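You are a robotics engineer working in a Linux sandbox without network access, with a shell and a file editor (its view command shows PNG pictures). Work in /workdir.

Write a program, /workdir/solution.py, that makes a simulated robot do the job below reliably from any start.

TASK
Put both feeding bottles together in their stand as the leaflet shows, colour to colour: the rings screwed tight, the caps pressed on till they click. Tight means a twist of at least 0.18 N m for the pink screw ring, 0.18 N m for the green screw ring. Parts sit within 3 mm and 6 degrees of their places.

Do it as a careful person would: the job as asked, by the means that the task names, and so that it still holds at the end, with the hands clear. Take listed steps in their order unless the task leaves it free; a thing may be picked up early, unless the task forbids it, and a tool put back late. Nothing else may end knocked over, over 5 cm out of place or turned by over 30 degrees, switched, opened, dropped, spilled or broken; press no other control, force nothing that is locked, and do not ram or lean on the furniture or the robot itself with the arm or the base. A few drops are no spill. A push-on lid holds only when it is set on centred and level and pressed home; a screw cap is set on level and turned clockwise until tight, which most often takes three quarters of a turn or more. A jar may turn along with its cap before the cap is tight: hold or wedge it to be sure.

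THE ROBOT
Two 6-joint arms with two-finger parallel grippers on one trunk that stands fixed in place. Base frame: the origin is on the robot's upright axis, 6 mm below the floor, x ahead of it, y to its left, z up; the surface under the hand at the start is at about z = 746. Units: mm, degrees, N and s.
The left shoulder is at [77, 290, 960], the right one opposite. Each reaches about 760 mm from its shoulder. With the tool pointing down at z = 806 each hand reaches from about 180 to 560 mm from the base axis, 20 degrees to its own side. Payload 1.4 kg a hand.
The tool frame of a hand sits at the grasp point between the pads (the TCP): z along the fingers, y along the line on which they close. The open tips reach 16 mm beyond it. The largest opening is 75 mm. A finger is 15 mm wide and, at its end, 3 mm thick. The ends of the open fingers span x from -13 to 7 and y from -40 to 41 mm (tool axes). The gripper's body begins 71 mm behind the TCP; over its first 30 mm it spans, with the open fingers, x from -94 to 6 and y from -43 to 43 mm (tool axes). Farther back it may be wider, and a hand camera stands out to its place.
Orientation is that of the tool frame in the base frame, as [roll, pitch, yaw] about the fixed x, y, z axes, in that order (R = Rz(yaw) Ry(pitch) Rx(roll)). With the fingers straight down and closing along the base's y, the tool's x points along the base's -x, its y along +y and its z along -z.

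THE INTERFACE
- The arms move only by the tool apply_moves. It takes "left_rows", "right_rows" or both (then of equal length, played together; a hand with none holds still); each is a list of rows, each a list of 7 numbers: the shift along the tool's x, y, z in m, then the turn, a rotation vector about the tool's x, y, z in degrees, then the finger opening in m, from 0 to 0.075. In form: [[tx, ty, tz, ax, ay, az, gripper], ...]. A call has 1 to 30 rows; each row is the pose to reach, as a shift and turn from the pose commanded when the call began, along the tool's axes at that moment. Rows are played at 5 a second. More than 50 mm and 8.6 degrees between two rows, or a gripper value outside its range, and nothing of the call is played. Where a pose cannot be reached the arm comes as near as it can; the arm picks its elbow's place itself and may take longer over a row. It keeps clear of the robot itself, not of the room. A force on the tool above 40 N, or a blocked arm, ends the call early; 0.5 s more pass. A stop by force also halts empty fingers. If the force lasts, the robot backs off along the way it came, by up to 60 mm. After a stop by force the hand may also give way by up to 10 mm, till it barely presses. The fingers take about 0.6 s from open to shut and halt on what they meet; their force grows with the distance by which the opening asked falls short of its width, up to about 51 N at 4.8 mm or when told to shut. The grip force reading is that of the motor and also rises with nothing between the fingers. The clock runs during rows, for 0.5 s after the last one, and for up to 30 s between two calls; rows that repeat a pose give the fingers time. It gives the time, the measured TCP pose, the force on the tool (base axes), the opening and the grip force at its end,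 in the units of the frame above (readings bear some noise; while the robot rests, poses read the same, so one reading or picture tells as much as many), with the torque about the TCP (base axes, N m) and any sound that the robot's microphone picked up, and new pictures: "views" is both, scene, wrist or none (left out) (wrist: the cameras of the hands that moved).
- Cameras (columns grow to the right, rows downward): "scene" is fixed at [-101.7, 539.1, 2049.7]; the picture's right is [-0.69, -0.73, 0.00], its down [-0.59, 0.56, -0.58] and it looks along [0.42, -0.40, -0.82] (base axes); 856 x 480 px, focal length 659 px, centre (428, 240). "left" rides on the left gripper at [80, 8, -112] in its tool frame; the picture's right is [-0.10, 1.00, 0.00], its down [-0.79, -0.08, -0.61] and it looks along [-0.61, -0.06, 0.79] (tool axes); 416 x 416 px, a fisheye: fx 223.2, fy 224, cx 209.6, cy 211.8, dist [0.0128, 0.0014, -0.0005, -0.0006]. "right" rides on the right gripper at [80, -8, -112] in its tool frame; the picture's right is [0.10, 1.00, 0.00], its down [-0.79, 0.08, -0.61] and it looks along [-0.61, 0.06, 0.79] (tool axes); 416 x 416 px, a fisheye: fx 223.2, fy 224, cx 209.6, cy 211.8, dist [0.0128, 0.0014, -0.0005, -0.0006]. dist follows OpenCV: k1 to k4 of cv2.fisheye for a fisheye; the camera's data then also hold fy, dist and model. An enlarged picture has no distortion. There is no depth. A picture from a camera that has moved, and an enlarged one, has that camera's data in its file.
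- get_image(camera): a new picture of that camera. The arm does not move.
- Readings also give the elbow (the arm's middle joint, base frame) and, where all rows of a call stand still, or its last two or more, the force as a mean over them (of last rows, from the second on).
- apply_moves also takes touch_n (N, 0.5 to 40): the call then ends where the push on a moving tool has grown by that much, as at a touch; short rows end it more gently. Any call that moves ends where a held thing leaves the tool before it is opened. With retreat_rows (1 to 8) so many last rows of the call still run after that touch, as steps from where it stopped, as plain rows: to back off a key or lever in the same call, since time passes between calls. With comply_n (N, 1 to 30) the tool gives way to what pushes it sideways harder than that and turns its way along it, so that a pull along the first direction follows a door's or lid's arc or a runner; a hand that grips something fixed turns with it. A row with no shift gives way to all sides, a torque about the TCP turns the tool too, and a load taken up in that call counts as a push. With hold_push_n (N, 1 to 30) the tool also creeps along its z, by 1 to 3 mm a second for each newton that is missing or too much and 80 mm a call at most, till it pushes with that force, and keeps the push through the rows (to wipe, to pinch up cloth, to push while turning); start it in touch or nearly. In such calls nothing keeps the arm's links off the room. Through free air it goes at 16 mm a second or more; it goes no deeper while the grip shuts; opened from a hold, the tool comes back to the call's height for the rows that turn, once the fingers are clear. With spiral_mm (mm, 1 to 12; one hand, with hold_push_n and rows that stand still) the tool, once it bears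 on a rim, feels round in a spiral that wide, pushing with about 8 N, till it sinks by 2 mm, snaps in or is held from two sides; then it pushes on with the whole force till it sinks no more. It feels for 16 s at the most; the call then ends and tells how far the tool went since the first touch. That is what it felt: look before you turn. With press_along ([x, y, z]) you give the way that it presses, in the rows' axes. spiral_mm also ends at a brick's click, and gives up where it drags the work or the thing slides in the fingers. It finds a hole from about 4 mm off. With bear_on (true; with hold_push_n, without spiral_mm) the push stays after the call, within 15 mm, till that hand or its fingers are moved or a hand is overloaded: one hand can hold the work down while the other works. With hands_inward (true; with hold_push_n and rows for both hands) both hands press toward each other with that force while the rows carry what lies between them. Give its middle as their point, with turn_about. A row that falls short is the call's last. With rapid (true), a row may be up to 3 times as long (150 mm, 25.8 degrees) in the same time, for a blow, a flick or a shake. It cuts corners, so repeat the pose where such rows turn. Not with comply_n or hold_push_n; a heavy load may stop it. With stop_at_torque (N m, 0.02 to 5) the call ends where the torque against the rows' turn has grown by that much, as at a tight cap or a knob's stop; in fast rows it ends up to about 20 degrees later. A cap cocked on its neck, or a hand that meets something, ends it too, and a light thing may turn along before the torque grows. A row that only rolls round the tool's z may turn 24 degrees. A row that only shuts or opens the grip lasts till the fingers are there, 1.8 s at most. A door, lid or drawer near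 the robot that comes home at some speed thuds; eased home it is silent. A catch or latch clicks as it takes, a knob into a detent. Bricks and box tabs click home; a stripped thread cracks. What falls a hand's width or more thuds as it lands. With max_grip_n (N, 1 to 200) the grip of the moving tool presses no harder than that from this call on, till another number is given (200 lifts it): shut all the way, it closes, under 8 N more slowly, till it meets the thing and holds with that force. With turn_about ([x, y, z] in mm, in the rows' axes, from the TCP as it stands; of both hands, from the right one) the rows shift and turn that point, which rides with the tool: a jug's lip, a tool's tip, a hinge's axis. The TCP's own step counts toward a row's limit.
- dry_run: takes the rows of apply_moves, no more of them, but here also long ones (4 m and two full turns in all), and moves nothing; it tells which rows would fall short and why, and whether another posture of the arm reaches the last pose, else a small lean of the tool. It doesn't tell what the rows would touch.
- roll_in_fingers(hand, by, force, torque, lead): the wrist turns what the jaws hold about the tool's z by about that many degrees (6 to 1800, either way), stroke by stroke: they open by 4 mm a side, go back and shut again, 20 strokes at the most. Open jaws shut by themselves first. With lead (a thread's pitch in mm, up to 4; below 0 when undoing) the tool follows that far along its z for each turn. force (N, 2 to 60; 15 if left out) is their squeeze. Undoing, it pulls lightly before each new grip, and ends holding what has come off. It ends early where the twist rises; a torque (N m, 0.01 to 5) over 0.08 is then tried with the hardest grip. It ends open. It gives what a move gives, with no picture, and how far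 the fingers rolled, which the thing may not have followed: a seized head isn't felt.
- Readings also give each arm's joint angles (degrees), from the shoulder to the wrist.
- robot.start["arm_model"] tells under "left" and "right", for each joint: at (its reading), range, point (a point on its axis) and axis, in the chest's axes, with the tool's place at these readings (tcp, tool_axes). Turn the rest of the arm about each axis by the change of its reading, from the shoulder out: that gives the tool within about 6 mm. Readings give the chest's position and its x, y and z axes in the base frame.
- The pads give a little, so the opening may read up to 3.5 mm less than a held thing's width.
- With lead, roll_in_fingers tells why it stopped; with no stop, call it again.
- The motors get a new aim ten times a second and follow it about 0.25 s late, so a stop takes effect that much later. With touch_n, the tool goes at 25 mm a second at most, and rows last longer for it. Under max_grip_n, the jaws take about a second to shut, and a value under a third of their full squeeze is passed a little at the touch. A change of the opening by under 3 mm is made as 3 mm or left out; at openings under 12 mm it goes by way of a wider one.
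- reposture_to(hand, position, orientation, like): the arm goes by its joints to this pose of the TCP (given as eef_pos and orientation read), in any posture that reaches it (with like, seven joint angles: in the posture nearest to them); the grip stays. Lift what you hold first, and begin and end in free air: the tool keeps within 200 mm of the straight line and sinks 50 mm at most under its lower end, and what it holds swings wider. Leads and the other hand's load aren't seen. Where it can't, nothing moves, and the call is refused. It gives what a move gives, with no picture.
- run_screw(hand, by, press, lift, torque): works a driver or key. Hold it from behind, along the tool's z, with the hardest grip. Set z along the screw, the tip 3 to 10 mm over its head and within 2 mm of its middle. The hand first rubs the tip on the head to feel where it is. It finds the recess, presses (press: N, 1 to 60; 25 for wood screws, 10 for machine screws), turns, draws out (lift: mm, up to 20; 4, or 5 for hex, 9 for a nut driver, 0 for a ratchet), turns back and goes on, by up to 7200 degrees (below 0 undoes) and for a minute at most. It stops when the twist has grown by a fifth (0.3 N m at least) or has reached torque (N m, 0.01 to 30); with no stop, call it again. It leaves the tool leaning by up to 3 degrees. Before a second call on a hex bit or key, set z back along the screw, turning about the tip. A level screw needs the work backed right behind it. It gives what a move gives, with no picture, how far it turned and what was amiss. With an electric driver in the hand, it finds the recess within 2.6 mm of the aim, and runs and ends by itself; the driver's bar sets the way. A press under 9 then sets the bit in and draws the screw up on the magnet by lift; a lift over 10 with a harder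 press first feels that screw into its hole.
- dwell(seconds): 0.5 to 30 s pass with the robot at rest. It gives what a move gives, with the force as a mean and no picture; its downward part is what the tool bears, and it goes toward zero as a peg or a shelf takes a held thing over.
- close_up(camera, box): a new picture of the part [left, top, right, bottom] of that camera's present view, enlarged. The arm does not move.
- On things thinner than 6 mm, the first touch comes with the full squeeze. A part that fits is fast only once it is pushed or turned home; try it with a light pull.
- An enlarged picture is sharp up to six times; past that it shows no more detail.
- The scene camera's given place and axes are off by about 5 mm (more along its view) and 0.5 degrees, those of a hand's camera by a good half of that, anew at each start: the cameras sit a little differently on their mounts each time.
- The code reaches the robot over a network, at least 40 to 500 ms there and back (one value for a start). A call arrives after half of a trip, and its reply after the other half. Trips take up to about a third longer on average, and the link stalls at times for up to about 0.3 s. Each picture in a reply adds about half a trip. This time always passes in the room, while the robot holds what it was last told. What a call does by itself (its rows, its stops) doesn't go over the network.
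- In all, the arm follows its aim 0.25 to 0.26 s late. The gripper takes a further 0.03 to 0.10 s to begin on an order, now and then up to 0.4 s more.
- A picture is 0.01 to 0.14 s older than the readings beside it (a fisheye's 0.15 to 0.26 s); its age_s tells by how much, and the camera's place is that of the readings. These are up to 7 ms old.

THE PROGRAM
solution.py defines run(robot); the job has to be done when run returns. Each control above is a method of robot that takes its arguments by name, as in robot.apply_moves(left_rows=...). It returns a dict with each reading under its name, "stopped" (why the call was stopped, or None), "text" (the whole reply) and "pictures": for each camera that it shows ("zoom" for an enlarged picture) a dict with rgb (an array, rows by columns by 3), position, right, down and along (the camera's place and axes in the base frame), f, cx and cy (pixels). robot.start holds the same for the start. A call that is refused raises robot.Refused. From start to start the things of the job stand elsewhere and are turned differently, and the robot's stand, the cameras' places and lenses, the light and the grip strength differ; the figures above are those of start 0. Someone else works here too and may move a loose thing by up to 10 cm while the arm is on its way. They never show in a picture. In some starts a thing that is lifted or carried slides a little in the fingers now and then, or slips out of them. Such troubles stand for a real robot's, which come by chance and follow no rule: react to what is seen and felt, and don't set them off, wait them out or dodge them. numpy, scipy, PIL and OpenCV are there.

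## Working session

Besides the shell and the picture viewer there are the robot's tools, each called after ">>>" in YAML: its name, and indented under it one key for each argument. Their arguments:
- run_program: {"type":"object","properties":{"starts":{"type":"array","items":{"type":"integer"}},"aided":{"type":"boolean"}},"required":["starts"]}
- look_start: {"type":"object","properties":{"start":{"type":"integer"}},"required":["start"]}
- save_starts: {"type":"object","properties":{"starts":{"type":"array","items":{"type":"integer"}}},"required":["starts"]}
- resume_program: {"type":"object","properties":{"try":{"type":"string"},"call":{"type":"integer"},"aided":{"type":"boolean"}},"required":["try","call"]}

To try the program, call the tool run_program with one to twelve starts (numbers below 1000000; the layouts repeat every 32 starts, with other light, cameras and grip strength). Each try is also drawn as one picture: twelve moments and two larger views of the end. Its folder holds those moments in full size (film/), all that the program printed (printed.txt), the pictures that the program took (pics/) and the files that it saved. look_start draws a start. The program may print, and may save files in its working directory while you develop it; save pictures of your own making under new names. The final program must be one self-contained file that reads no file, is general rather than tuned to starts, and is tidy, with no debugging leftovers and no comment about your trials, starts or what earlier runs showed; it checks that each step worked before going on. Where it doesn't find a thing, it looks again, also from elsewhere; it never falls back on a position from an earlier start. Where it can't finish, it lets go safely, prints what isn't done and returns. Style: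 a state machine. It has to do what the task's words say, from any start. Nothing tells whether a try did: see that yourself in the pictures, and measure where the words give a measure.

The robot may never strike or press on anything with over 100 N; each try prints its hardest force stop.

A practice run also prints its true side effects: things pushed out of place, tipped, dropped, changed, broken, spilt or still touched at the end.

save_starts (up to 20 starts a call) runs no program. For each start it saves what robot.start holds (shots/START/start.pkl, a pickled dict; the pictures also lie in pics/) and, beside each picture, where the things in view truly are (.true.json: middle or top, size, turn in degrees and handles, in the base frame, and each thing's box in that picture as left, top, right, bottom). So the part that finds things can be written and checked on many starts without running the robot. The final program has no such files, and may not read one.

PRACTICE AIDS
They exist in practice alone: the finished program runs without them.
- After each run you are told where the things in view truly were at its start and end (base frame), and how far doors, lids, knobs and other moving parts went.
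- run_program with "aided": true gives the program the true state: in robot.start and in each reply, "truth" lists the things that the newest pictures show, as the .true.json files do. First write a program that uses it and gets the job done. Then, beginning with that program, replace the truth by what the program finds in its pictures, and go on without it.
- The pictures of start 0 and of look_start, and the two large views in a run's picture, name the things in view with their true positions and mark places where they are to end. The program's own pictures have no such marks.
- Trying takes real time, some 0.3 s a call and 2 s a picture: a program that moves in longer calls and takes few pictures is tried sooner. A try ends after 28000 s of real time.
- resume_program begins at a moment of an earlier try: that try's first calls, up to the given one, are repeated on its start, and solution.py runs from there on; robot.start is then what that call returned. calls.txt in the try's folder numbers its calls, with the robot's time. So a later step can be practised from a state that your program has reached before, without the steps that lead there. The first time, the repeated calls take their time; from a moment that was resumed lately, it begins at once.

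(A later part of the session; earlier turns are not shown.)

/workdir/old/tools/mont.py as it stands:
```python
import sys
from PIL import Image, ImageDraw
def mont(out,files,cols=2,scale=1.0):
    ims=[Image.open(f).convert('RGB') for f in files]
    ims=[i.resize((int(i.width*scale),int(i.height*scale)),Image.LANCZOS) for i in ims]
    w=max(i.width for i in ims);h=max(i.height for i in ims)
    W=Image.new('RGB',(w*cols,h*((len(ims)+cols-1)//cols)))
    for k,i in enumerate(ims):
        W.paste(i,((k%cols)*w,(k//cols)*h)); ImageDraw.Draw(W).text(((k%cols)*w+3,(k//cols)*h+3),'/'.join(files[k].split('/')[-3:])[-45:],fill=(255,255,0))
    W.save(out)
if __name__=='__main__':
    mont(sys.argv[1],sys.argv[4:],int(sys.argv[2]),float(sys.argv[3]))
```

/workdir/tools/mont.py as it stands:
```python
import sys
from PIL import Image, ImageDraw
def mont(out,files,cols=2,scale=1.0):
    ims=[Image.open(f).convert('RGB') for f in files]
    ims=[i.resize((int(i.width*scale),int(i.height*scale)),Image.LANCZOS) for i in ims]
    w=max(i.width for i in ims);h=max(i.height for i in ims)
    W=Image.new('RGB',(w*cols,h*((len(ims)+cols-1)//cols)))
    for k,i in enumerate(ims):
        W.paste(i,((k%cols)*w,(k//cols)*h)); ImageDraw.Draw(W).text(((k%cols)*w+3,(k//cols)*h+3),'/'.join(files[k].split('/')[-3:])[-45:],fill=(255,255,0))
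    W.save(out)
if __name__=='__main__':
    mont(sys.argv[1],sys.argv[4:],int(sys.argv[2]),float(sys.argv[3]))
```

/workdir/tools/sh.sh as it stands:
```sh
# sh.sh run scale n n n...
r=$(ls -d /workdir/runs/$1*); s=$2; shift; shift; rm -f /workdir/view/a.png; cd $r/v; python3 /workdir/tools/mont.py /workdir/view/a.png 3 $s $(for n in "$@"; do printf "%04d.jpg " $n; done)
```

View /workdir/runs/030_start1/film.png

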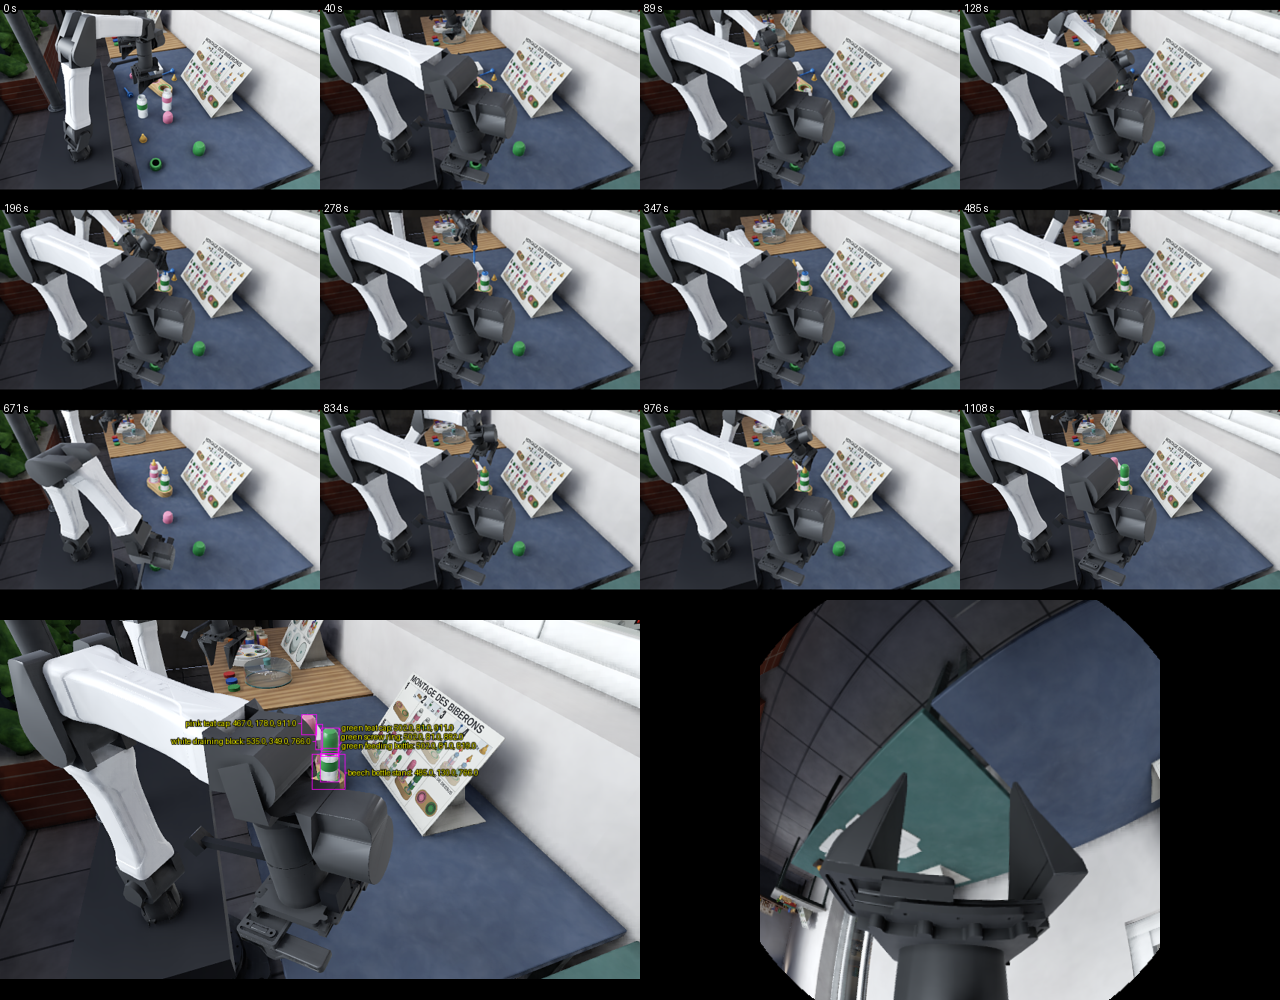

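```bash
cd /workdir && ls runs/030_start1 && cat tools/lg.sh && bash tools/lg.sh 030_start3 180 250 'settle|line' | cut -c1-200
```

```text
calls.txt
cases.pkl
film
film.png
log.txt
moves.pkl
pics
printed.txt
solution.py
st
v
# lg.sh run from to [exclude]
grep -v "cand\|FOUND\|leaflet" /workdir/runs/$1*/log.txt | awk -v a=$2 -v b=$3 '$1>=a && $1<=b' | grep -v "${4:-zzzz}" | sed -E 's/ +/ /g; s/\[ /[/g' | cut -c1-200
180 line [0.4 -0.3 -2.3 -0. -0.1 -0. ] F [-1.2 1.7 -3.5] 64.0
180 CHECK
181 saw r green bottle 0.83 1.00 s0 [589.8 -233.8 818.2] err [-0.2 0.2 0.2] tilt 0/0
181 saw r blue tube 0.99 0.72 s0 [590.5 -233.8 840.9] err [-0.5 -0.8 1.9] tilt 0/0
181 find_at True blue tube ['0.99 0.72', '0.99 0.72'] [0.4 0.1 1.7 -0.1 -0.4 -0. ]
181 CHOOSE
181 PICK right amber teat to pink bottle cost 2 alpha 30 h 16 [51. 44. 7. -81. -0. -1.] 
184 settle [-0.2 2. 2.4 0.2 0. 0.1] -> [-0.2 2. 2.4 0.2 0. 0.1] 0
185 line [-1. -0.1 0.7 0. 0. 0.1] F [0.8 0. 3.1] 58.2
186 saw r amber teat 0.93 0.95 s1 [368.2 80.1 767.1] err [-0.8 0.1 0.1] tilt 0/0
189 settle [-1.2 0.2 2.7 0. 0. 0.1] -> [0.1 0.1 -0.8 0.1 -0.1 0.2] 3
190 shut 22.2
190 LIFT
191 line [0.6 -0.4 0.1 -0.1 0. 0. ] F [-1.6 -0.9 -5.5] 22.0
191 CARRY
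193 in hand True amber teat 0.91 0.65 2 [-0.1 -0.3 0.3 0.2 -0.8 -0.1] err [-0.5 -0.1 -0.9] tilt 1/0
193 settle [-0.8 0.8 0.2 0.4 -0.8 0.2] -> [-0.8 0.8 0.2 0.4 -0.8 0.2] 0
193 ALIGN
194 line [-1.1 0.5 -0.2 -0. 0.4 0.2] F [0.3 0. 3.4] 22.0
195 saw r pink bottle 0.86 1.00 s2 [550.6 -138. 817.8] err [-0.4 0. -0.2] tilt 0/0
195 in hand True amber teat 0.99 0.62 2 [-0.5 0.2 0.1 -0.2 -1.3 0.1] err [-0.7 -0.2 -0.6] tilt 1/1
198 settle [-1.3 0.7 6.5 0.6 -0.7 0.1] -> [-0.1 0.1 -0.9 0.2 -0.2 0. ] 3
198 LOWER
200 settle [-0.1 0.1 8.1 0.2 -0.2 0. ] -> [0.6 0.3 2.4 -0. 0.1 0.2] 2
200 settle [0.6 0.3 2.4 -0. 0.1 0.2] -> [0.6 0.3 2.4 -0. 0.1 0.2] 0
200 RELEASE
202 line [0.8 0.7 0.4 0.1 -0.4 0. ] F [-11.9 -3.8 -4.4] 58.2
202 CHECK
203 saw r pink bottle 0.78 1.00 s1 [549.9 -136.7 817.8] err [-1.1 1.3 -0.2] tilt 0/0
203 saw r amber teat 1.00 1.00 s0 [548.9 -138.3 908.1] err [-2.1 0.7 1.1] tilt 1/0
203 find_at True amber teat ['1.00 1.00', '1.00 1.00'] [-0.9 -1.6 1.3 0.6 -0.8 0. ]
203 CHOOSE
203 PICK right amber teat to green bottle cost 2 alpha 35 h 16 [53. 62. -26. -71. -1. -3.] 
205 settle [-1.5 -0.1 -2. -0.2 0.1 0.2] -> [-1.5 -0.1 -2. -0.2 0.1 0.2] 0
206 line [-0.4 1. 0.1 -0.1 0.1 0.2] F [2.1 2.3 3. ] 58.2
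207 saw r amber teat 0.91 1.00 s0 [414.5 171.2 766.8] err [-1.5 0.2 -0.2] tilt 0/0
212 settle [-0.2 1. 1.9 -0.2 0.1 0.1] -> [-0.3 -0.4 -0.3 -0.3 0.1 0. ] 5
213 shut 21.6
213 LIFT
214 line [-0.9 0.5 -1.2 0. -0. 0.1] F [-0.5 -0.5 -3.7] 21.6
214 CARRY
217 miss blue tube 0.52 0.44
217 LOST blue tube
217 in hand True amber teat 0.83 0.66 6 [-0.2 -0. -0. 0. 0.2 -0. ] err [0.7 0.1 0.6] tilt 0/0
217 PRINT carry: the amber teat or its place has shifted
217 RECOVER
217 CARRY
219 in hand True amber teat 0.96 0.67 2 [0. -0.2 0.1 -0. -0.5 0. ] err [-0.5 0. -0.6] tilt 1/1
219 settle [2.5 -1. 1.4 0.7 -0.5 0.1] -> [2.5 -1. 1.4 0.7 -0.5 0.1] 0
219 SET_DOWN
220 line [-1.1 1.5 -0.7 -0. 0.1 -0.1] F [1.4 -0.1 3.2] 21.6
222 settle [-1.1 1.5 5.3 -0. 0.1 -0.1] -> [-0.6 1. 0.5 -0.2 0. 0.2] 2
222 RELEASE
224 line [0.3 0.3 -1. -0. -0. -0. ] F [-0.2 -0.8 -4.3] 57.6
224 CHECK
226 saw r amber teat 0.96 1.00 s2 [428.7 61.4 767. ] err [-0.3 0.4 0. ] tilt 0/0
226 CHOOSE
226 SEARCH
229 find_at False blue tube ['0.43 0.25', '0.43 0.24'] [-0. 0.2 1.8 0. 0. -0. ]
230 find_at False blue tube ['0.42 0.25', '0.43 0.24'] [0. 0. 0. 0. 0. 0.]
230 CHOOSE
230 SEARCH
233 saw r blue tube 0.93 0.18 s0 [589.4 -232.9 838.9] err [-1.6 0.1 -0.1] tilt 0/0
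233 find_at True blue tube ['0.93 0.18', '0.90 0.13'] [-0.2 0.9 -1.8 -0.2 0.2 -0. ]
233 CHOOSE
233 PICK right amber teat to green bottle cost 2 alpha 35 h 16 [45. 47. 5. -86. -2. -5.] 
235 settle [-2.1 2. 0.9 0.2 0.2 -0. ] -> [-2.1 2. 0.9 0.2 0.2 -0. ] 0
236 line [-1.9 1.5 0.5 0.1 0.1 0.3] F [0.3 2.7 3.9] 57.6
237 saw r amber teat 0.92 1.00 s0 [428.2 60.8 767. ] err [-0.8 -0.2 -0. ] tilt 0/0
242 settle [-1.9 1.6 2.4 0.1 0.1 0.3] -> [0.6 0.6 0.3 0.2 -0.2 0.2] 5
243 shut 21.2
243 LIFT
244 line [0.9 -0.4 -1.5 0. -0.1 -0.1] F [-0.2 0.5 -3.9] 21.8
244 CARRY
247 miss blue tube 0.54 0.46
247 LOST blue tube
247 in hand True amber teat 0.82 0.70 2 [-0. -0.2 0.1 -0. 0.6 0. ] err [-0.5 -0.2 -0.1] tilt 0/1
247 PRINT carry: the amber teat or its place has shifted
247 RECOVER
247 CARRY
249 in hand True amber teat 0.95 0.69 2 [0. 0. 0.3 -0.1 -1. 0. ] err [-0.8 -0.5 -0.2] tilt 1/1
249 settle [0.1 0.5 -0.1 0.9 -0.4 0.1] -> [0.1 0.5 -0.1 0.9 -0.4 0.1] 0
249 SET_DOWN
250 line [-0.1 1.4 0.6 -0. -0.1 0.2] F [1.2 -0.6 3.9] 21.8
```

```bash
cd /workdir && cat src/70_eyes.py
```

```text
# ---------------------------------------------------------------- looking

class View(Picture):
    """A picture from a hand's camera, placed by what is known of its arm."""

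    def __init__(self, shot, arm, table_tint):
        axes = Rotation.from_matrix(np.c_[shot["right"], shot["down"], shot["along"]]).as_matrix()
        self.arm, self.mount = arm, inverse(arm.shoulder @ tool_frame(arm.readings)) @ pose(axes, shot["position"])
        super().__init__(shot, arm.camera(self.mount), table_tint)

    @property
    def eye(self):
        return self.place[:3, 3]

    @cached_property
    def _slopes(self):
        return self.arm.camera_slopes(self.mount)

    def slopes_at(self, point):
        """How something seen at a point moves with the arm's errors."""
        return lever(point - self.eye) @ self._slopes

    def refresh(self):
        self.place = self.arm.camera(self.mount)


class Eyes:
    """Takes pictures, and keeps the world's things and the arms' errors in line with them."""
    NEAR = 330

    def __init__(self, body, world):
        self.body, self.world = body, world
        self.lenses = {arm: View(body.robot.start["pictures"][arm.name], arm, None) for arm in body.arms}
        self.postures = {arm: arm.readings for arm in body.arms}

    def _view(self, arm, shot):
        kept, fresh = np.ones(len(arm.errors)), np.zeros(len(arm.errors))
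        kept[arm.PLAY] = np.exp(-norm(arm.readings - self.postures[arm]) / 30)
        fresh[arm.PLAY] = arm.PLAY_SIZE * np.sqrt(1 - kept[arm.PLAY] ** 2)
        self.world.belief.loosen(arm, doubt_of(fresh), kept)
        arm.nudge((kept - 1) * arm.errors)
        self.postures[arm] = arm.readings
        return View(shot, arm, self.lenses[arm].table_tint)

    def wide(self, arm):
        view = self._view(arm, self.body.call("get_image", camera=arm.name)["pictures"][arm.name])
        if view.table_tint is None:
            spots = np.array(list(itertools.product(range(380, 580, 15), range(-350, 351, 20), [self.world.table.height])))
            pixels = view.project(spots[~self.world.hidden(view.eye, spots)])
            view.table_tint = self.lenses[arm].table_tint = commonest_tint(view.rgb, pixels[view.shows(pixels)])
        return view

    def close(self, arm, points, margin=15):
        """An enlarged picture of some points, with a margin round them."""
        lens = self.lenses[arm]
        lens.refresh()
        size = lens.rgb.shape[0]
        pixels = np.clip(lens.project(points), 0, size)
        scale = lens.scale(points.mean(axis=0))
        half = int(np.clip(max(np.ptp(pixels, axis=0).max() / 2 + margin * scale, 70 * scale), size / 12, size / 3))
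        middle = np.clip((pixels.min(axis=0) + pixels.max(axis=0)) / 2, half, size - half).astype(int)
        reply = self.body.call("close_up", camera=arm.name, box=np.r_[middle - half, middle + half].tolist())
        return self._view(arm, reply["pictures"]["zoom"])

    def look_at(self, arm, thing, support=None):
        """An enlarged picture of a thing and of what is near it of its support."""
        points = apply(thing.pose, thing.shape.corners)
        if support:
            more = apply(support.pose, support.shape.corners)
            points = np.vstack([points, more[norm(more - thing.pose[:3, 3], axis=1) < 90]])
        return self.close(arm, points)

    def fit(self, view, thing, guess, doubt, shape=None):
        backdrop = np.zeros(view.rgb.shape[:2], np.uint8)
        for other in self.world.parts:
            if other is not thing and other.colour == thing.colour and other.state != LOST:
                backdrop |= view.cover(apply(other.pose, other.shape.painted))
        fingers = hand_balls(1, view.arm.opening)[:2 * len(FINGER_BALLS)]

        def blends(points):
            mirrored = (cdist(points, apply(view.arm.tool, fingers[:, :3])) - fingers[:, 3]).min(axis=1) < 5
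            return mirrored | (sample(backdrop, view.project(points)) > 0)

        return fit_shape(view, shape or thing.shape, thing.colour, guess, doubt,
                         lambda points: self.world.hidden(view.eye, points, [thing]), blends)

    def measure(self, view, thing, slack=1):
        """Fits a thing near where it is believed to be."""
        doubt = self.world.belief.doubt_about({**thing.slopes, view.arm: -view.slopes_at(thing.pose[:3, 3])})
        carry = lever(thing.pose[:3, 3] - thing.middle)
        return self.fit(view, thing, thing.pose, doubt + slack ** 2 * carry @ carry.T)

    @staticmethod
    def _trust(view, thing, fit):
        """The weight of a fit, allowing for the flaws of the shapes."""
        middle = apply(fit.pose, thing.shape.middle)
        depth, carry = np.r_[0.007 * (middle - view.eye), 0, 0, 0], lever(fit.pose[:3, 3] - middle)
        flaws = (doubt_of(0.25, 0.25, 0.25, 1, 1, 1) + np.outer(depth, depth)) * (60 if thing.colour == "grey" else 9 if thing.carrier else 1)
        flaws[:3, :3] += np.eye(3) * (0.3 / view.scale(middle)) ** 2
        return np.linalg.solve(np.eye(6) + fit.weight @ carry @ flaws @ carry.T, fit.weight)

    def learn(self, view, thing, fit):
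        """Corrects the thing and the arm by a fit."""
        slopes = {**thing.slopes, view.arm: -view.slopes_at(fit.pose[:3, 3])}
        self.world.belief.correct(slopes, step_between(thing.pose, fit.pose), self._trust(view, thing, fit))
        view.refresh()

    def confirm(self, view, thing):
        """Learns from a thing if the picture shows it where it is believed to be. False where it is missing there."""
        fit = self.measure(view, thing)
        if fit.good and (fit.seen > 0.4 or view.fisheye is None):
            self.learn(view, thing, fit)
        return fit.good or fit.seen < 0.4

    def review(self, arm):
        """Checks the things in view against a new picture, and looks in it for those that are lost."""
        view = self.wide(arm)
        loose = sorted((t for t in self.world.things if t.state == LOOSE), key=lambda t: norm(t.middle - view.eye))
        tops = [t.riders[-1] for t in loose if t.riders]
        missing = [t for t in loose + tops if not self.confirm(view, t) and t is not self.world.leaflet]
        for thing in missing:
            if norm(thing.middle - view.eye) < self.NEAR and (thing.carrier or thing).state == LOOSE:
                self.world.stir(thing.carrier or thing)
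                if not self.confirm(self.look_at(arm, thing), thing):
                    thing.become(LOST)
        view.refresh()
        self.search(view)
        return view

    def find_at(self, view, thing, frame):
        """Looks for a thing about at a pose, however it is propped up there. Tells whether it is found."""
        pivot = thing.part.holds[0] * Z if thing.kind in PARTS else thing.shape.middle
        carry = lever(frame[:3, 3] - apply(frame, pivot))
        fits = [self.fit(view, thing, frame, carry @ doubt_of(*[spread] * 3, *[1.5 * spread] * 3) @ carry.T) for spread in (2, 6)]
        fit = max(fits, key=lambda one: one.merit + 0.05 * (one is fits[0]))
        if fit.good:
            self.world.put(thing, fit.pose)
            self.learn(view, thing, fit)
        return fit.good

    def find_in_hand(self, view):
        """Measures how the load sits between the fingers. Tells whether it is found."""
        arm, thing = view.arm, view.arm.load
        pad = apply(arm.tool, PAD)

        def doubt_at(frame, *deviations):
            carry = lever(frame[:3, 3] - pad) @ np.kron(np.eye(2), arm.tool[:3, :3])
            return carry @ doubt_of(*deviations) @ carry.T

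        def fits(spread, swung):
            guess = about(pad, swung * arm.tool[:3, 1]) @ thing.pose
            doubt = spread ** 2 * doubt_at(guess, 2, 1, 2, 1.5, 3, 1.5)
            return [self.fit(view, thing, guess, doubt, Squashed(thing.shape, share)) for share in thing.part.squashes]

        fit = max(fits(0.7, 0), key=lambda one: one.merit)
        for swung in (0, 25, -25, 50, -50):
            if fit.support < (0.72 if swung else 0.9):
                fit = max([fit, *fits(3, swung)], key=lambda one: one.merit + 0.06 * (one is fit))
        if fit.good:
            miss, weight = step_between(thing.pose, fit.pose), self._trust(view, thing, fit)
            doubt = doubt_at(thing.pose, 0.7, 1.2, 0.7, 1, 2, 1)
            doubt *= max(1, surprise_of(miss, weight, doubt) / 8) ** 2
            arm.hold = inverse(arm.tool) @ nudged(thing.pose, np.linalg.solve(np.linalg.inv(doubt) + weight, weight @ miss))
            arm.nudge(0)
        return fit.good

    def search(self, view):
        for colour in ("wood", "pink", "green", "blue", "amber", "grey"):
            for blob in self._blobs(view, colour):
                lost = {t.kind: t for t in self.world.things if t.state == LOST and t.colour == colour and t.kind != "leaflet"}
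                self._identify(view, blob, lost.values())
        if self.world.leaflet.state == LOST:
            self._find_leaflet(view)
        for thing in [self.world.stand, *self.world.parts]:
            if thing.state == LOST and thing.pose is not None:
                self._find_again(view, thing)

    def _find_again(self, view, thing):
        """Looks for a lost part where it was, and where it belongs."""
        for frame in [thing.seat_on(support) for support in self.world.places_for(thing)] + [thing.pose]:
            if self.fit(view, thing, frame, doubt_of(4, 4, 4, 4, 4, 4)).support > 0.45:
                found = self.find_at(self.close(view.arm, apply(frame, thing.shape.corners)), thing, frame)
                view.refresh()
                if found:
                    return self.world.note_seated()

    def _blobs(self, view, colour):
        """Patches of a lost thing's colour that no known thing explains and that lie on the table, the largest first."""
        world = self.world
        if not any(thing.state == LOST and thing.colour == colour for thing in world.things):
            return
        share = view.colour("wood") / 2 + view.colour("amber") if colour in ("wood", "amber") else view.colour(colour)
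        mask = np.uint8(share > 0.5)
        for thing in world.things:
            if thing.state != LOST and thing is not world.leaflet:
                mask[cv2.dilate(view.cover(apply(thing.pose, thing.shape.pieces)), np.ones((3, 3), np.uint8)) > 0] = 0
        _, labels, stats, centres = cv2.connectedComponentsWithStats(mask, connectivity=4)
        for label in 1 + np.argsort(-stats[1:, cv2.CC_STAT_AREA]):
            spot = view.on_level(centres[label], world.table.height + 30)
            area = stats[label, cv2.CC_STAT_AREA] / view.scale(spot) ** 2
            if 350 < area < 40000 and 100 < spot[0] < 950 and abs(spot[1]) < 800:
                blob = np.uint8(labels == label)
                around = cv2.dilate(blob, np.ones((3, 3), np.uint8), iterations=int(15 * view.scale(spot)) + 2) > blob
                if view.colour("table")[around].mean() > 0.2:
                    yield cv2.drawContours(blob, cv2.findContours(blob, cv2.RETR_EXTERNAL, cv2.CHAIN_APPROX_SIMPLE)[0], -1, 1, -1)

    def _lay_over(self, view, blob, shape, tilt, bearing):
        """How well a resting shape can cover a blob, and its pose when it does."""
        def centre_of(mask):
            moments = cv2.moments(mask, True)
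            return np.array([moments["m10"], moments["m01"]]) / max(moments["m00"], 1)

        frame = shift(self.world.table.height * Z) @ resting(shape, tilt, bearing)
        paint = apply(frame, shape.painted.mean(axis=(0, 1)))
        spot = view.on_level(centre_of(blob), paint[2])
        frame = shift(spot - paint) @ frame
        frame = shift(spot - view.on_level(centre_of(view.cover(apply(frame, shape.painted))), paint[2])) @ frame
        cover = view.cover(apply(frame, shape.painted))
        return cv2.countNonZero(cover & blob) / cv2.countNonZero(cover | blob), frame

    def _fit_new(self, view, thing, tilt, guess):
        """Fits a thing of which only the direction from the camera is known, and that it rests on the table."""
        middle = apply(guess, thing.shape.middle)
        turning = 10 if tilt % 180 or thing not in self.world.parts else 1
        doubt = self.world.belief.doubt_about({self.world.table: World.RISE, view.arm: -view.slopes_at(middle)})
        weight = np.linalg.inv(doubt + doubt_of(200, 200, 2, 1.5, 1.5, turning))
        ray = unit(middle - view.eye)
        weight[:3, :3] += (np.eye(3) - np.outer(ray, ray)) / (2 + thing.shape.size / 10) ** 2
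        carry = lever(guess[:3, 3] - middle)
        return self.fit(view, thing, guess, carry @ np.linalg.inv(weight) @ carry.T)

    def _identify(self, view, blob, things):
        """Finds out which of the things a blob is, if any, and how it rests."""
        guesses = []
        for thing in things:
            for tilt in thing.shape.rests:
                bearings = range(0, 360, 15) if tilt % 180 or thing not in self.world.parts else [0]
                laid = sorted((self._lay_over(view, blob, thing.shape, tilt, bearing) for bearing in bearings), key=lambda one: -one[0])
                guesses += [(overlap, thing, tilt, frame) for overlap, frame in laid[:4]]
        least = max([0.55] + [guess[0] for guess in guesses]) - 0.22
        rough = [(self._fit_new(view, thing, tilt, frame), thing, tilt) for overlap, thing, tilt, frame in guesses if overlap > least]
        rough = sorted((one for one in rough if one[0].merit > 0.55 and one[0].seen > 0.55), key=lambda one: -one[0].merit)
        if rough:
            fit, thing, _ = rough[0]
            close = self.close(view.arm, apply(fit.pose, thing.shape.corners), 25)
            fit, thing, tilt = max(((self._fit_new(close, thing, tilt, fit.pose), thing, tilt) for fit, thing, tilt in rough),
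                                   key=lambda one: one[0].merit + 0.04 * (one[2] == 0))
            if fit.support > 0.72 and fit.seen > 0.55:
                self.world.lay(thing, fit.pose, tilt)
                self.learn(close, thing, fit)
                view.refresh()

    def _find_leaflet(self, view):
        """Finds the leaflet by its lower edges; it faces the robot from behind the parts."""
        leaflet = self.world.leaflet
        edges = leaflet.shape.outline(view.eye, leaflet.colour, 20)
        x, y, bearing = np.mgrid[480:800:8, -450:451:12, -21:22:3].reshape(3, -1)
        frames = shift(np.c_[x, y, np.full(len(x), self.world.table.height)]) @ spin(Z, bearing)
        inside, outside = (np.array_split(view.project(apply(frames, edges.points + way * edges.outward)), 4) for way in (-14, 14))
        scores = [(sample(view.colour("grey"), a) * sample(view.colour("table"), b) * view.shows(a)).sum(axis=1) for a, b in zip(inside, outside)]
        fit = self.fit(view, leaflet, frames[np.argmax(np.concatenate(scores))], doubt_of(8, 8, 2, 1, 1, 2))
        if fit.support > 0.7 and fit.seen > 0.55 and fit.weight[1, 1] > 0.5:
            self.world.lay(leaflet, fit.pose, 0)
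            self.learn(view, leaflet, fit)
```

```bash
cd /workdir && cat src/60_world.py; cat tools/show.py; bash tools/sh.sh 030_start3 1 216 217
```

```text
# ---------------------------------------------------------------- what is known of the table

LOST, LOOSE, HELD, SEATED = "lost", "loose", "held", "seated"


@dataclass(eq=False)
class Thing:
    """Something on the table. A part that is seated on a bottle is a rider, and the bottle is its carrier."""
    kind: str
    colour: str
    pose: np.ndarray = None
    state: str = LOST
    carrier: "Thing" = None
    riders: list = field(default_factory=list)
    proud: float = 0.0    # how far it stands over its seat
    turned: float = 0.0   # how far it has been screwed
    fast: bool = False    # screwed tight or clicked on

    def __str__(self):
        return f"{self.colour} {self.kind}"

    @property
    def shape(self):
        return SHAPES[self.kind]

    @property
    def part(self):
        return PARTS[self.kind]

    @property
    def middle(self):
        return apply(self.pose, self.shape.middle)

    @property
    def family(self):
        return [self, *self.riders]

    @property
    def slopes(self):
        """How it moves with the errors that the belief keeps."""
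        owner = self.carrier or self
        return {owner: lever(self.pose[:3, 3] - owner.pose[:3, 3])}

    def seat_on(self, support):
        hole = StandShape.HOLES[self.colour] if support.kind == "stand" else 0
        return support.pose @ shift(hole + self.part.seat * Z)

    def sits_on(self, support):
        off = inverse(self.seat_on(support)) @ self.pose
        aside, above, tilt = self.part.leeway
        return norm(apply(off, self.part.holds[0] * Z)[:2]) < aside and -5 < off[2, 3] < above and angle_between(off[:3, 2], Z) < tilt

    def move(self, frame):
        self.pose = frame
        for rider in self.riders:
            rider.pose = rider.seat_on(self) @ shift(rider.proud * Z)

    def nudge(self, step):
        if self.state == LOOSE:
            self.move(nudged(self.pose, step))

    def mount(self, bottle):
        self.proud = (inverse(self.seat_on(bottle)) @ self.pose)[2, 3]
        self.state, self.carrier = SEATED, bottle
        bottle.riders.append(self)
        bottle.move(bottle.pose)

    def become(self, state):
        if self.carrier:
            self.carrier.riders.remove(self)
        self.state, self.carrier = state, None


@dataclass(eq=False)
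class Table:
    height: float = 742.0

    def nudge(self, step):
        self.height += step[0]


class Belief:
    """A Kalman filter over the errors of members that can be nudged: arms, table and things."""

    def __init__(self, doubts):
        ends = np.cumsum([len(doubt) for doubt in doubts.values()])
        self.slots = {member: slice(end - len(doubt), end) for (member, doubt), end in zip(doubts.items(), ends)}
        self.doubt = np.zeros((ends[-1], ends[-1]))
        for member, doubt in doubts.items():
            self.loosen(member, doubt)

    def _spread_out(self, slopes):
        matrix = np.zeros((6, len(self.doubt)))
        for member, part in slopes.items():
            matrix[:, self.slots[member]] = part
        return matrix

    def doubt_about(self, slopes):
        """The covariance of a step that depends on the members' errors with these slopes."""
        matrix = self._spread_out(slopes)
        return matrix @ self.doubt @ matrix.T

    def loosen(self, member, doubt, kept=1.0):
        """Keeps that share of a member's errors and adds new ones."""
        slot, kept = self.slots[member], np.broadcast_to(kept, len(doubt))
        self.doubt[slot] *= kept[:, None]
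        self.doubt[:, slot] *= kept
        self.doubt[slot, slot] += doubt

    def restart(self, thing, slopes, doubt):
        """From now on a thing's error is that of other members, with some of its own."""
        change = np.eye(len(self.doubt))
        change[self.slots[thing]] = self._spread_out(slopes)
        self.doubt = change @ self.doubt @ change.T
        self.loosen(thing, doubt)

    def correct(self, slopes, miss, weight):
        """Takes in a measured step; one that surprises counts for less."""
        matrix, expected = self._spread_out(slopes), self.doubt_about(slopes)
        weight = weight / max(1, surprise_of(miss, weight, expected) / 10) ** 2
        gain = self.doubt @ matrix.T @ np.linalg.solve(np.eye(6) + weight @ expected, weight)
        self.doubt -= gain @ matrix @ self.doubt
        self.doubt = (self.doubt + self.doubt.T) / 2
        for member, slot in self.slots.items():
            member.nudge(gain[slot] @ miss)


class World:
    """The arms, the table and the things on it."""
    RISE = np.eye(6)[:, 2:3]
    AMPLE = 45.0
    # Fingertips have to go near the table, so their room over it counts so many times.
    FINGERTIP_LICENCE = 5

    def __init__(self, arms):
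        self.arms, self.table = arms, Table()
        self.leaflet, self.stand, self.block = Thing("leaflet", "grey"), Thing("stand", "wood"), Thing("block", "grey")
        self.parts = [Thing(kind, part.colour or colour) for kind, part in PARTS.items() for colour in StandShape.HOLES]
        self.things = [self.leaflet, self.stand, self.block, *self.parts]
        self.bottles, self.foreseen = self.parts[:2], []
        self.belief = Belief({**{arm: arm.first_doubt() for arm in arms}, self.table: doubt_of(9),
                              **{thing: np.eye(6) for thing in self.things}})

    def other(self, arm):
        return next(other for other in self.arms if other is not arm)

    def places_for(self, thing):
        """The supports that are ready for a thing."""
        if thing.kind == "bottle":
            return [self.stand] if self.stand.state == LOOSE else []
        return [bottle for bottle in self.bottles if self.stands(bottle) and list(PARTS)[len(bottle.family):][:1] == [thing.kind]
                and thing.colour in (bottle.colour, thing.part.colour)]

    def stands(self, bottle):
        """Whether a bottle is in its hole."""
        return bottle.state == self.stand.state == LOOSE and bottle.sits_on(self.stand)

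    def note_seated(self):
        for thing in self.parts[len(self.bottles):]:
            for bottle in self.places_for(thing):
                if thing.state == LOOSE and thing.sits_on(bottle):
                    thing.mount(bottle)

    def open_steps(self):
        """The kinds of part, with their bottles, that are not done yet, in the order of the leaflet."""
        def done(kind, bottle):
            if kind == "bottle":
                return self.stands(bottle)
            return any(rider.kind == kind and (rider.fast or kind not in ("ring", "cap")) for rider in bottle.riders)

        return [(kind, bottle) for kind in PARTS for bottle in self.bottles if not done(kind, bottle)]

    def floor(self, thing, frame):
        """The height of what a thing at a pose can rest on: the table, or for a bottle the bottom of a hole."""
        in_stand = (thing.kind == "bottle" and self.stand.pose is not None
                    and self.stand.shape.distance(apply(inverse(self.stand.pose), frame[:3, 3] + 10 * Z)) < 0)
        return self.table.height + in_stand * PARTS["bottle"].seat

    def lay(self, thing, frame, tilt):
        """Notes that a thing rests on its floor at that tilt, about at a pose."""
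        bearing = heading(frame[:3, 2 if tilt % 180 else 0])
        thing.become(LOOSE)
        thing.move(shift(np.r_[apply(frame, thing.shape.middle)[:2], self.floor(thing, frame)]) @ resting(thing.shape, tilt, bearing))
        thing.turned, thing.fast = 0.0, False
        slack = 0.6 if tilt % 180 or thing is self.leaflet else 0.1
        turning = 20 if tilt % 180 or thing not in self.parts else 0.1
        self.belief.restart(thing, {self.table: self.RISE}, doubt_of(60, 60, 0.2 + slack, slack, slack, turning))

    def put(self, thing, frame):
        """Notes that a thing is about at a pose, whether it rests on its floor or is propped up there."""
        if apply(frame, thing.shape.corners)[:, 2].min() < self.floor(thing, frame) + 5:
            for tilt in thing.shape.rests:
                if abs(angle_between(frame[:3, 2], Z) - tilt) < 4:
                    return self.lay(thing, frame, tilt)
        thing.become(LOOSE)
        thing.move(frame)
        self.belief.restart(thing, {self.table: self.RISE}, doubt_of(8, 8, 8, 0.5, 0.5, 0.1))

    def stir(self, thing):
        """Notes that a thing may have slid or rolled a little."""
        upright = thing in self.parts and thing.pose[2, 2] > 0.9
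        self.belief.loosen(thing, doubt_of(2.5, 2.5, 0, 0, 0, 0 if upright else 2))

    def solids(self, ignored=()):
        """Shapes and poses of all that is in the way; a lost thing counts where it was last seen."""
        return [(SHELF, np.eye(4))] + [(t.shape, t.pose) for t in self.things + self.foreseen if t.pose is not None and t not in ignored]

    def room(self, points, ignored=()):
        """How far each point is from the nearest solid."""
        return np.min([shape.distance(apply(inverse(frame), points)) for shape, frame in self.solids(ignored)], axis=0)

    def gaps(self, arm, angles, opening, ignored=(), laden=False):
        """The room between an arm and each obstacle (columns), for many sets of joint angles (rows)."""
        centres, radii = arm.balls(angles, opening)
        heights = (centres[..., 2] - radii - self.table.height) * np.where(radii < 4, self.FINGERTIP_LICENCE, 1)
        gaps = [heights.min(axis=1), arm.own_gap(centres, radii)]
        if laden:
            skin = np.vstack([apply(inverse(arm.tool) @ thing.pose, thing.shape.skin) for thing in arm.load.family])
            skin, ignored = apply(arm.base @ tool_frame(angles), skin), [*ignored, *arm.load.family]
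            centres, radii = np.concatenate([centres, skin], axis=1), np.r_[radii, np.ones(skin.shape[1])]
            gaps.append(skin[..., 2].min(axis=1) - self.table.height)

        def gap_to(corners, distance):
            reach = radii[:, None] + self.AMPLE
            rows, columns = np.nonzero(((centres + reach > corners.min(axis=0)) & (centres - reach < corners.max(axis=0))).all(axis=2))
            gap = np.full(len(centres), self.AMPLE)
            if len(rows):
                np.minimum.at(gap, rows, distance(centres[rows, columns]) - radii[columns])
            return gap

        for shape, frame in self.solids(ignored):
            gaps.append(gap_to(apply(frame, shape.corners), lambda points: shape.distance(apply(inverse(frame), points))))
        other = self.other(arm)
        if other not in ignored:
            others, sizes = other.balls(other.angles, other.opening)
            gaps.append(gap_to(np.vstack([others - 60, others + 60]), lambda points: (cdist(points, others) - sizes).min(axis=1) - 5))
        return np.stack(gaps, axis=1)

    def hidden(self, eye, points, ignored=()):
        """Which points the arms or other things hide from the point eye."""
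        ways, lengths = unit(eye - points), norm(eye - points, axis=1)
        hidden = np.zeros(len(points), bool)
        for arm in self.arms:
            centres, radii = arm.balls(arm.angles, arm.opening)
            along = ways @ centres.T - (ways * points).sum(axis=1)[:, None]
            passed = cdist(points, centres, "sqeuclidean") - along ** 2 < (radii + 2) ** 2
            hidden |= (passed & (along > -2) & (along < lengths[:, None] - 25)).any(axis=1)
        steps = np.r_[1.5:40:1.5, 40:700:8]
        for shape, frame in self.solids([*ignored, *(thing for thing in self.things if thing.state == LOST)]):
            near = norm(np.cross(apply(frame, shape.middle) - points, ways), axis=1) < shape.size + 3
            gone = np.minimum(steps, lengths[near, None])
            gaps = shape.distance(apply(inverse(frame), points[near, None] + gone[..., None] * ways[near, None]))
            hidden[near] |= (gaps < np.minimum(0.12 * gone, 3)).any(axis=1)
        return hidden


# show.py [-m] run:n[:kind] ...   refits the best recorded case and draws it
import sys; sys.path.insert(0,'/workdir/tools'); from replay import *
args=[a for a in sys.argv[1:] if a[0]!='-']; ims=[]; cache={}
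for a in args:
    r,n,*k=a.split(':'); r=r.replace('s','_start')
    if r not in cache: cache[r]=cases(r)
    cs=[c for c in cache[r] if c['n']==int(n) and (not k or name(c)==k[0])]
    if not k: cs=[c for c in cs if c['i']==cs[-1]['i']]
    c=max(cs,key=lambda c:c['fit'][1]); ims.append(draw(c,1.5))
    if '-m' in sys.argv: ims.append(draw(c,1.5,True))
while len(ims)%3 and len(ims)>3: ims.append(ims[0]*0)
cv2.imwrite('/workdir/view/a.png',np.vstack([np.hstack(ims[i:i+3]) for i in range(0,len(ims),3)]))
```

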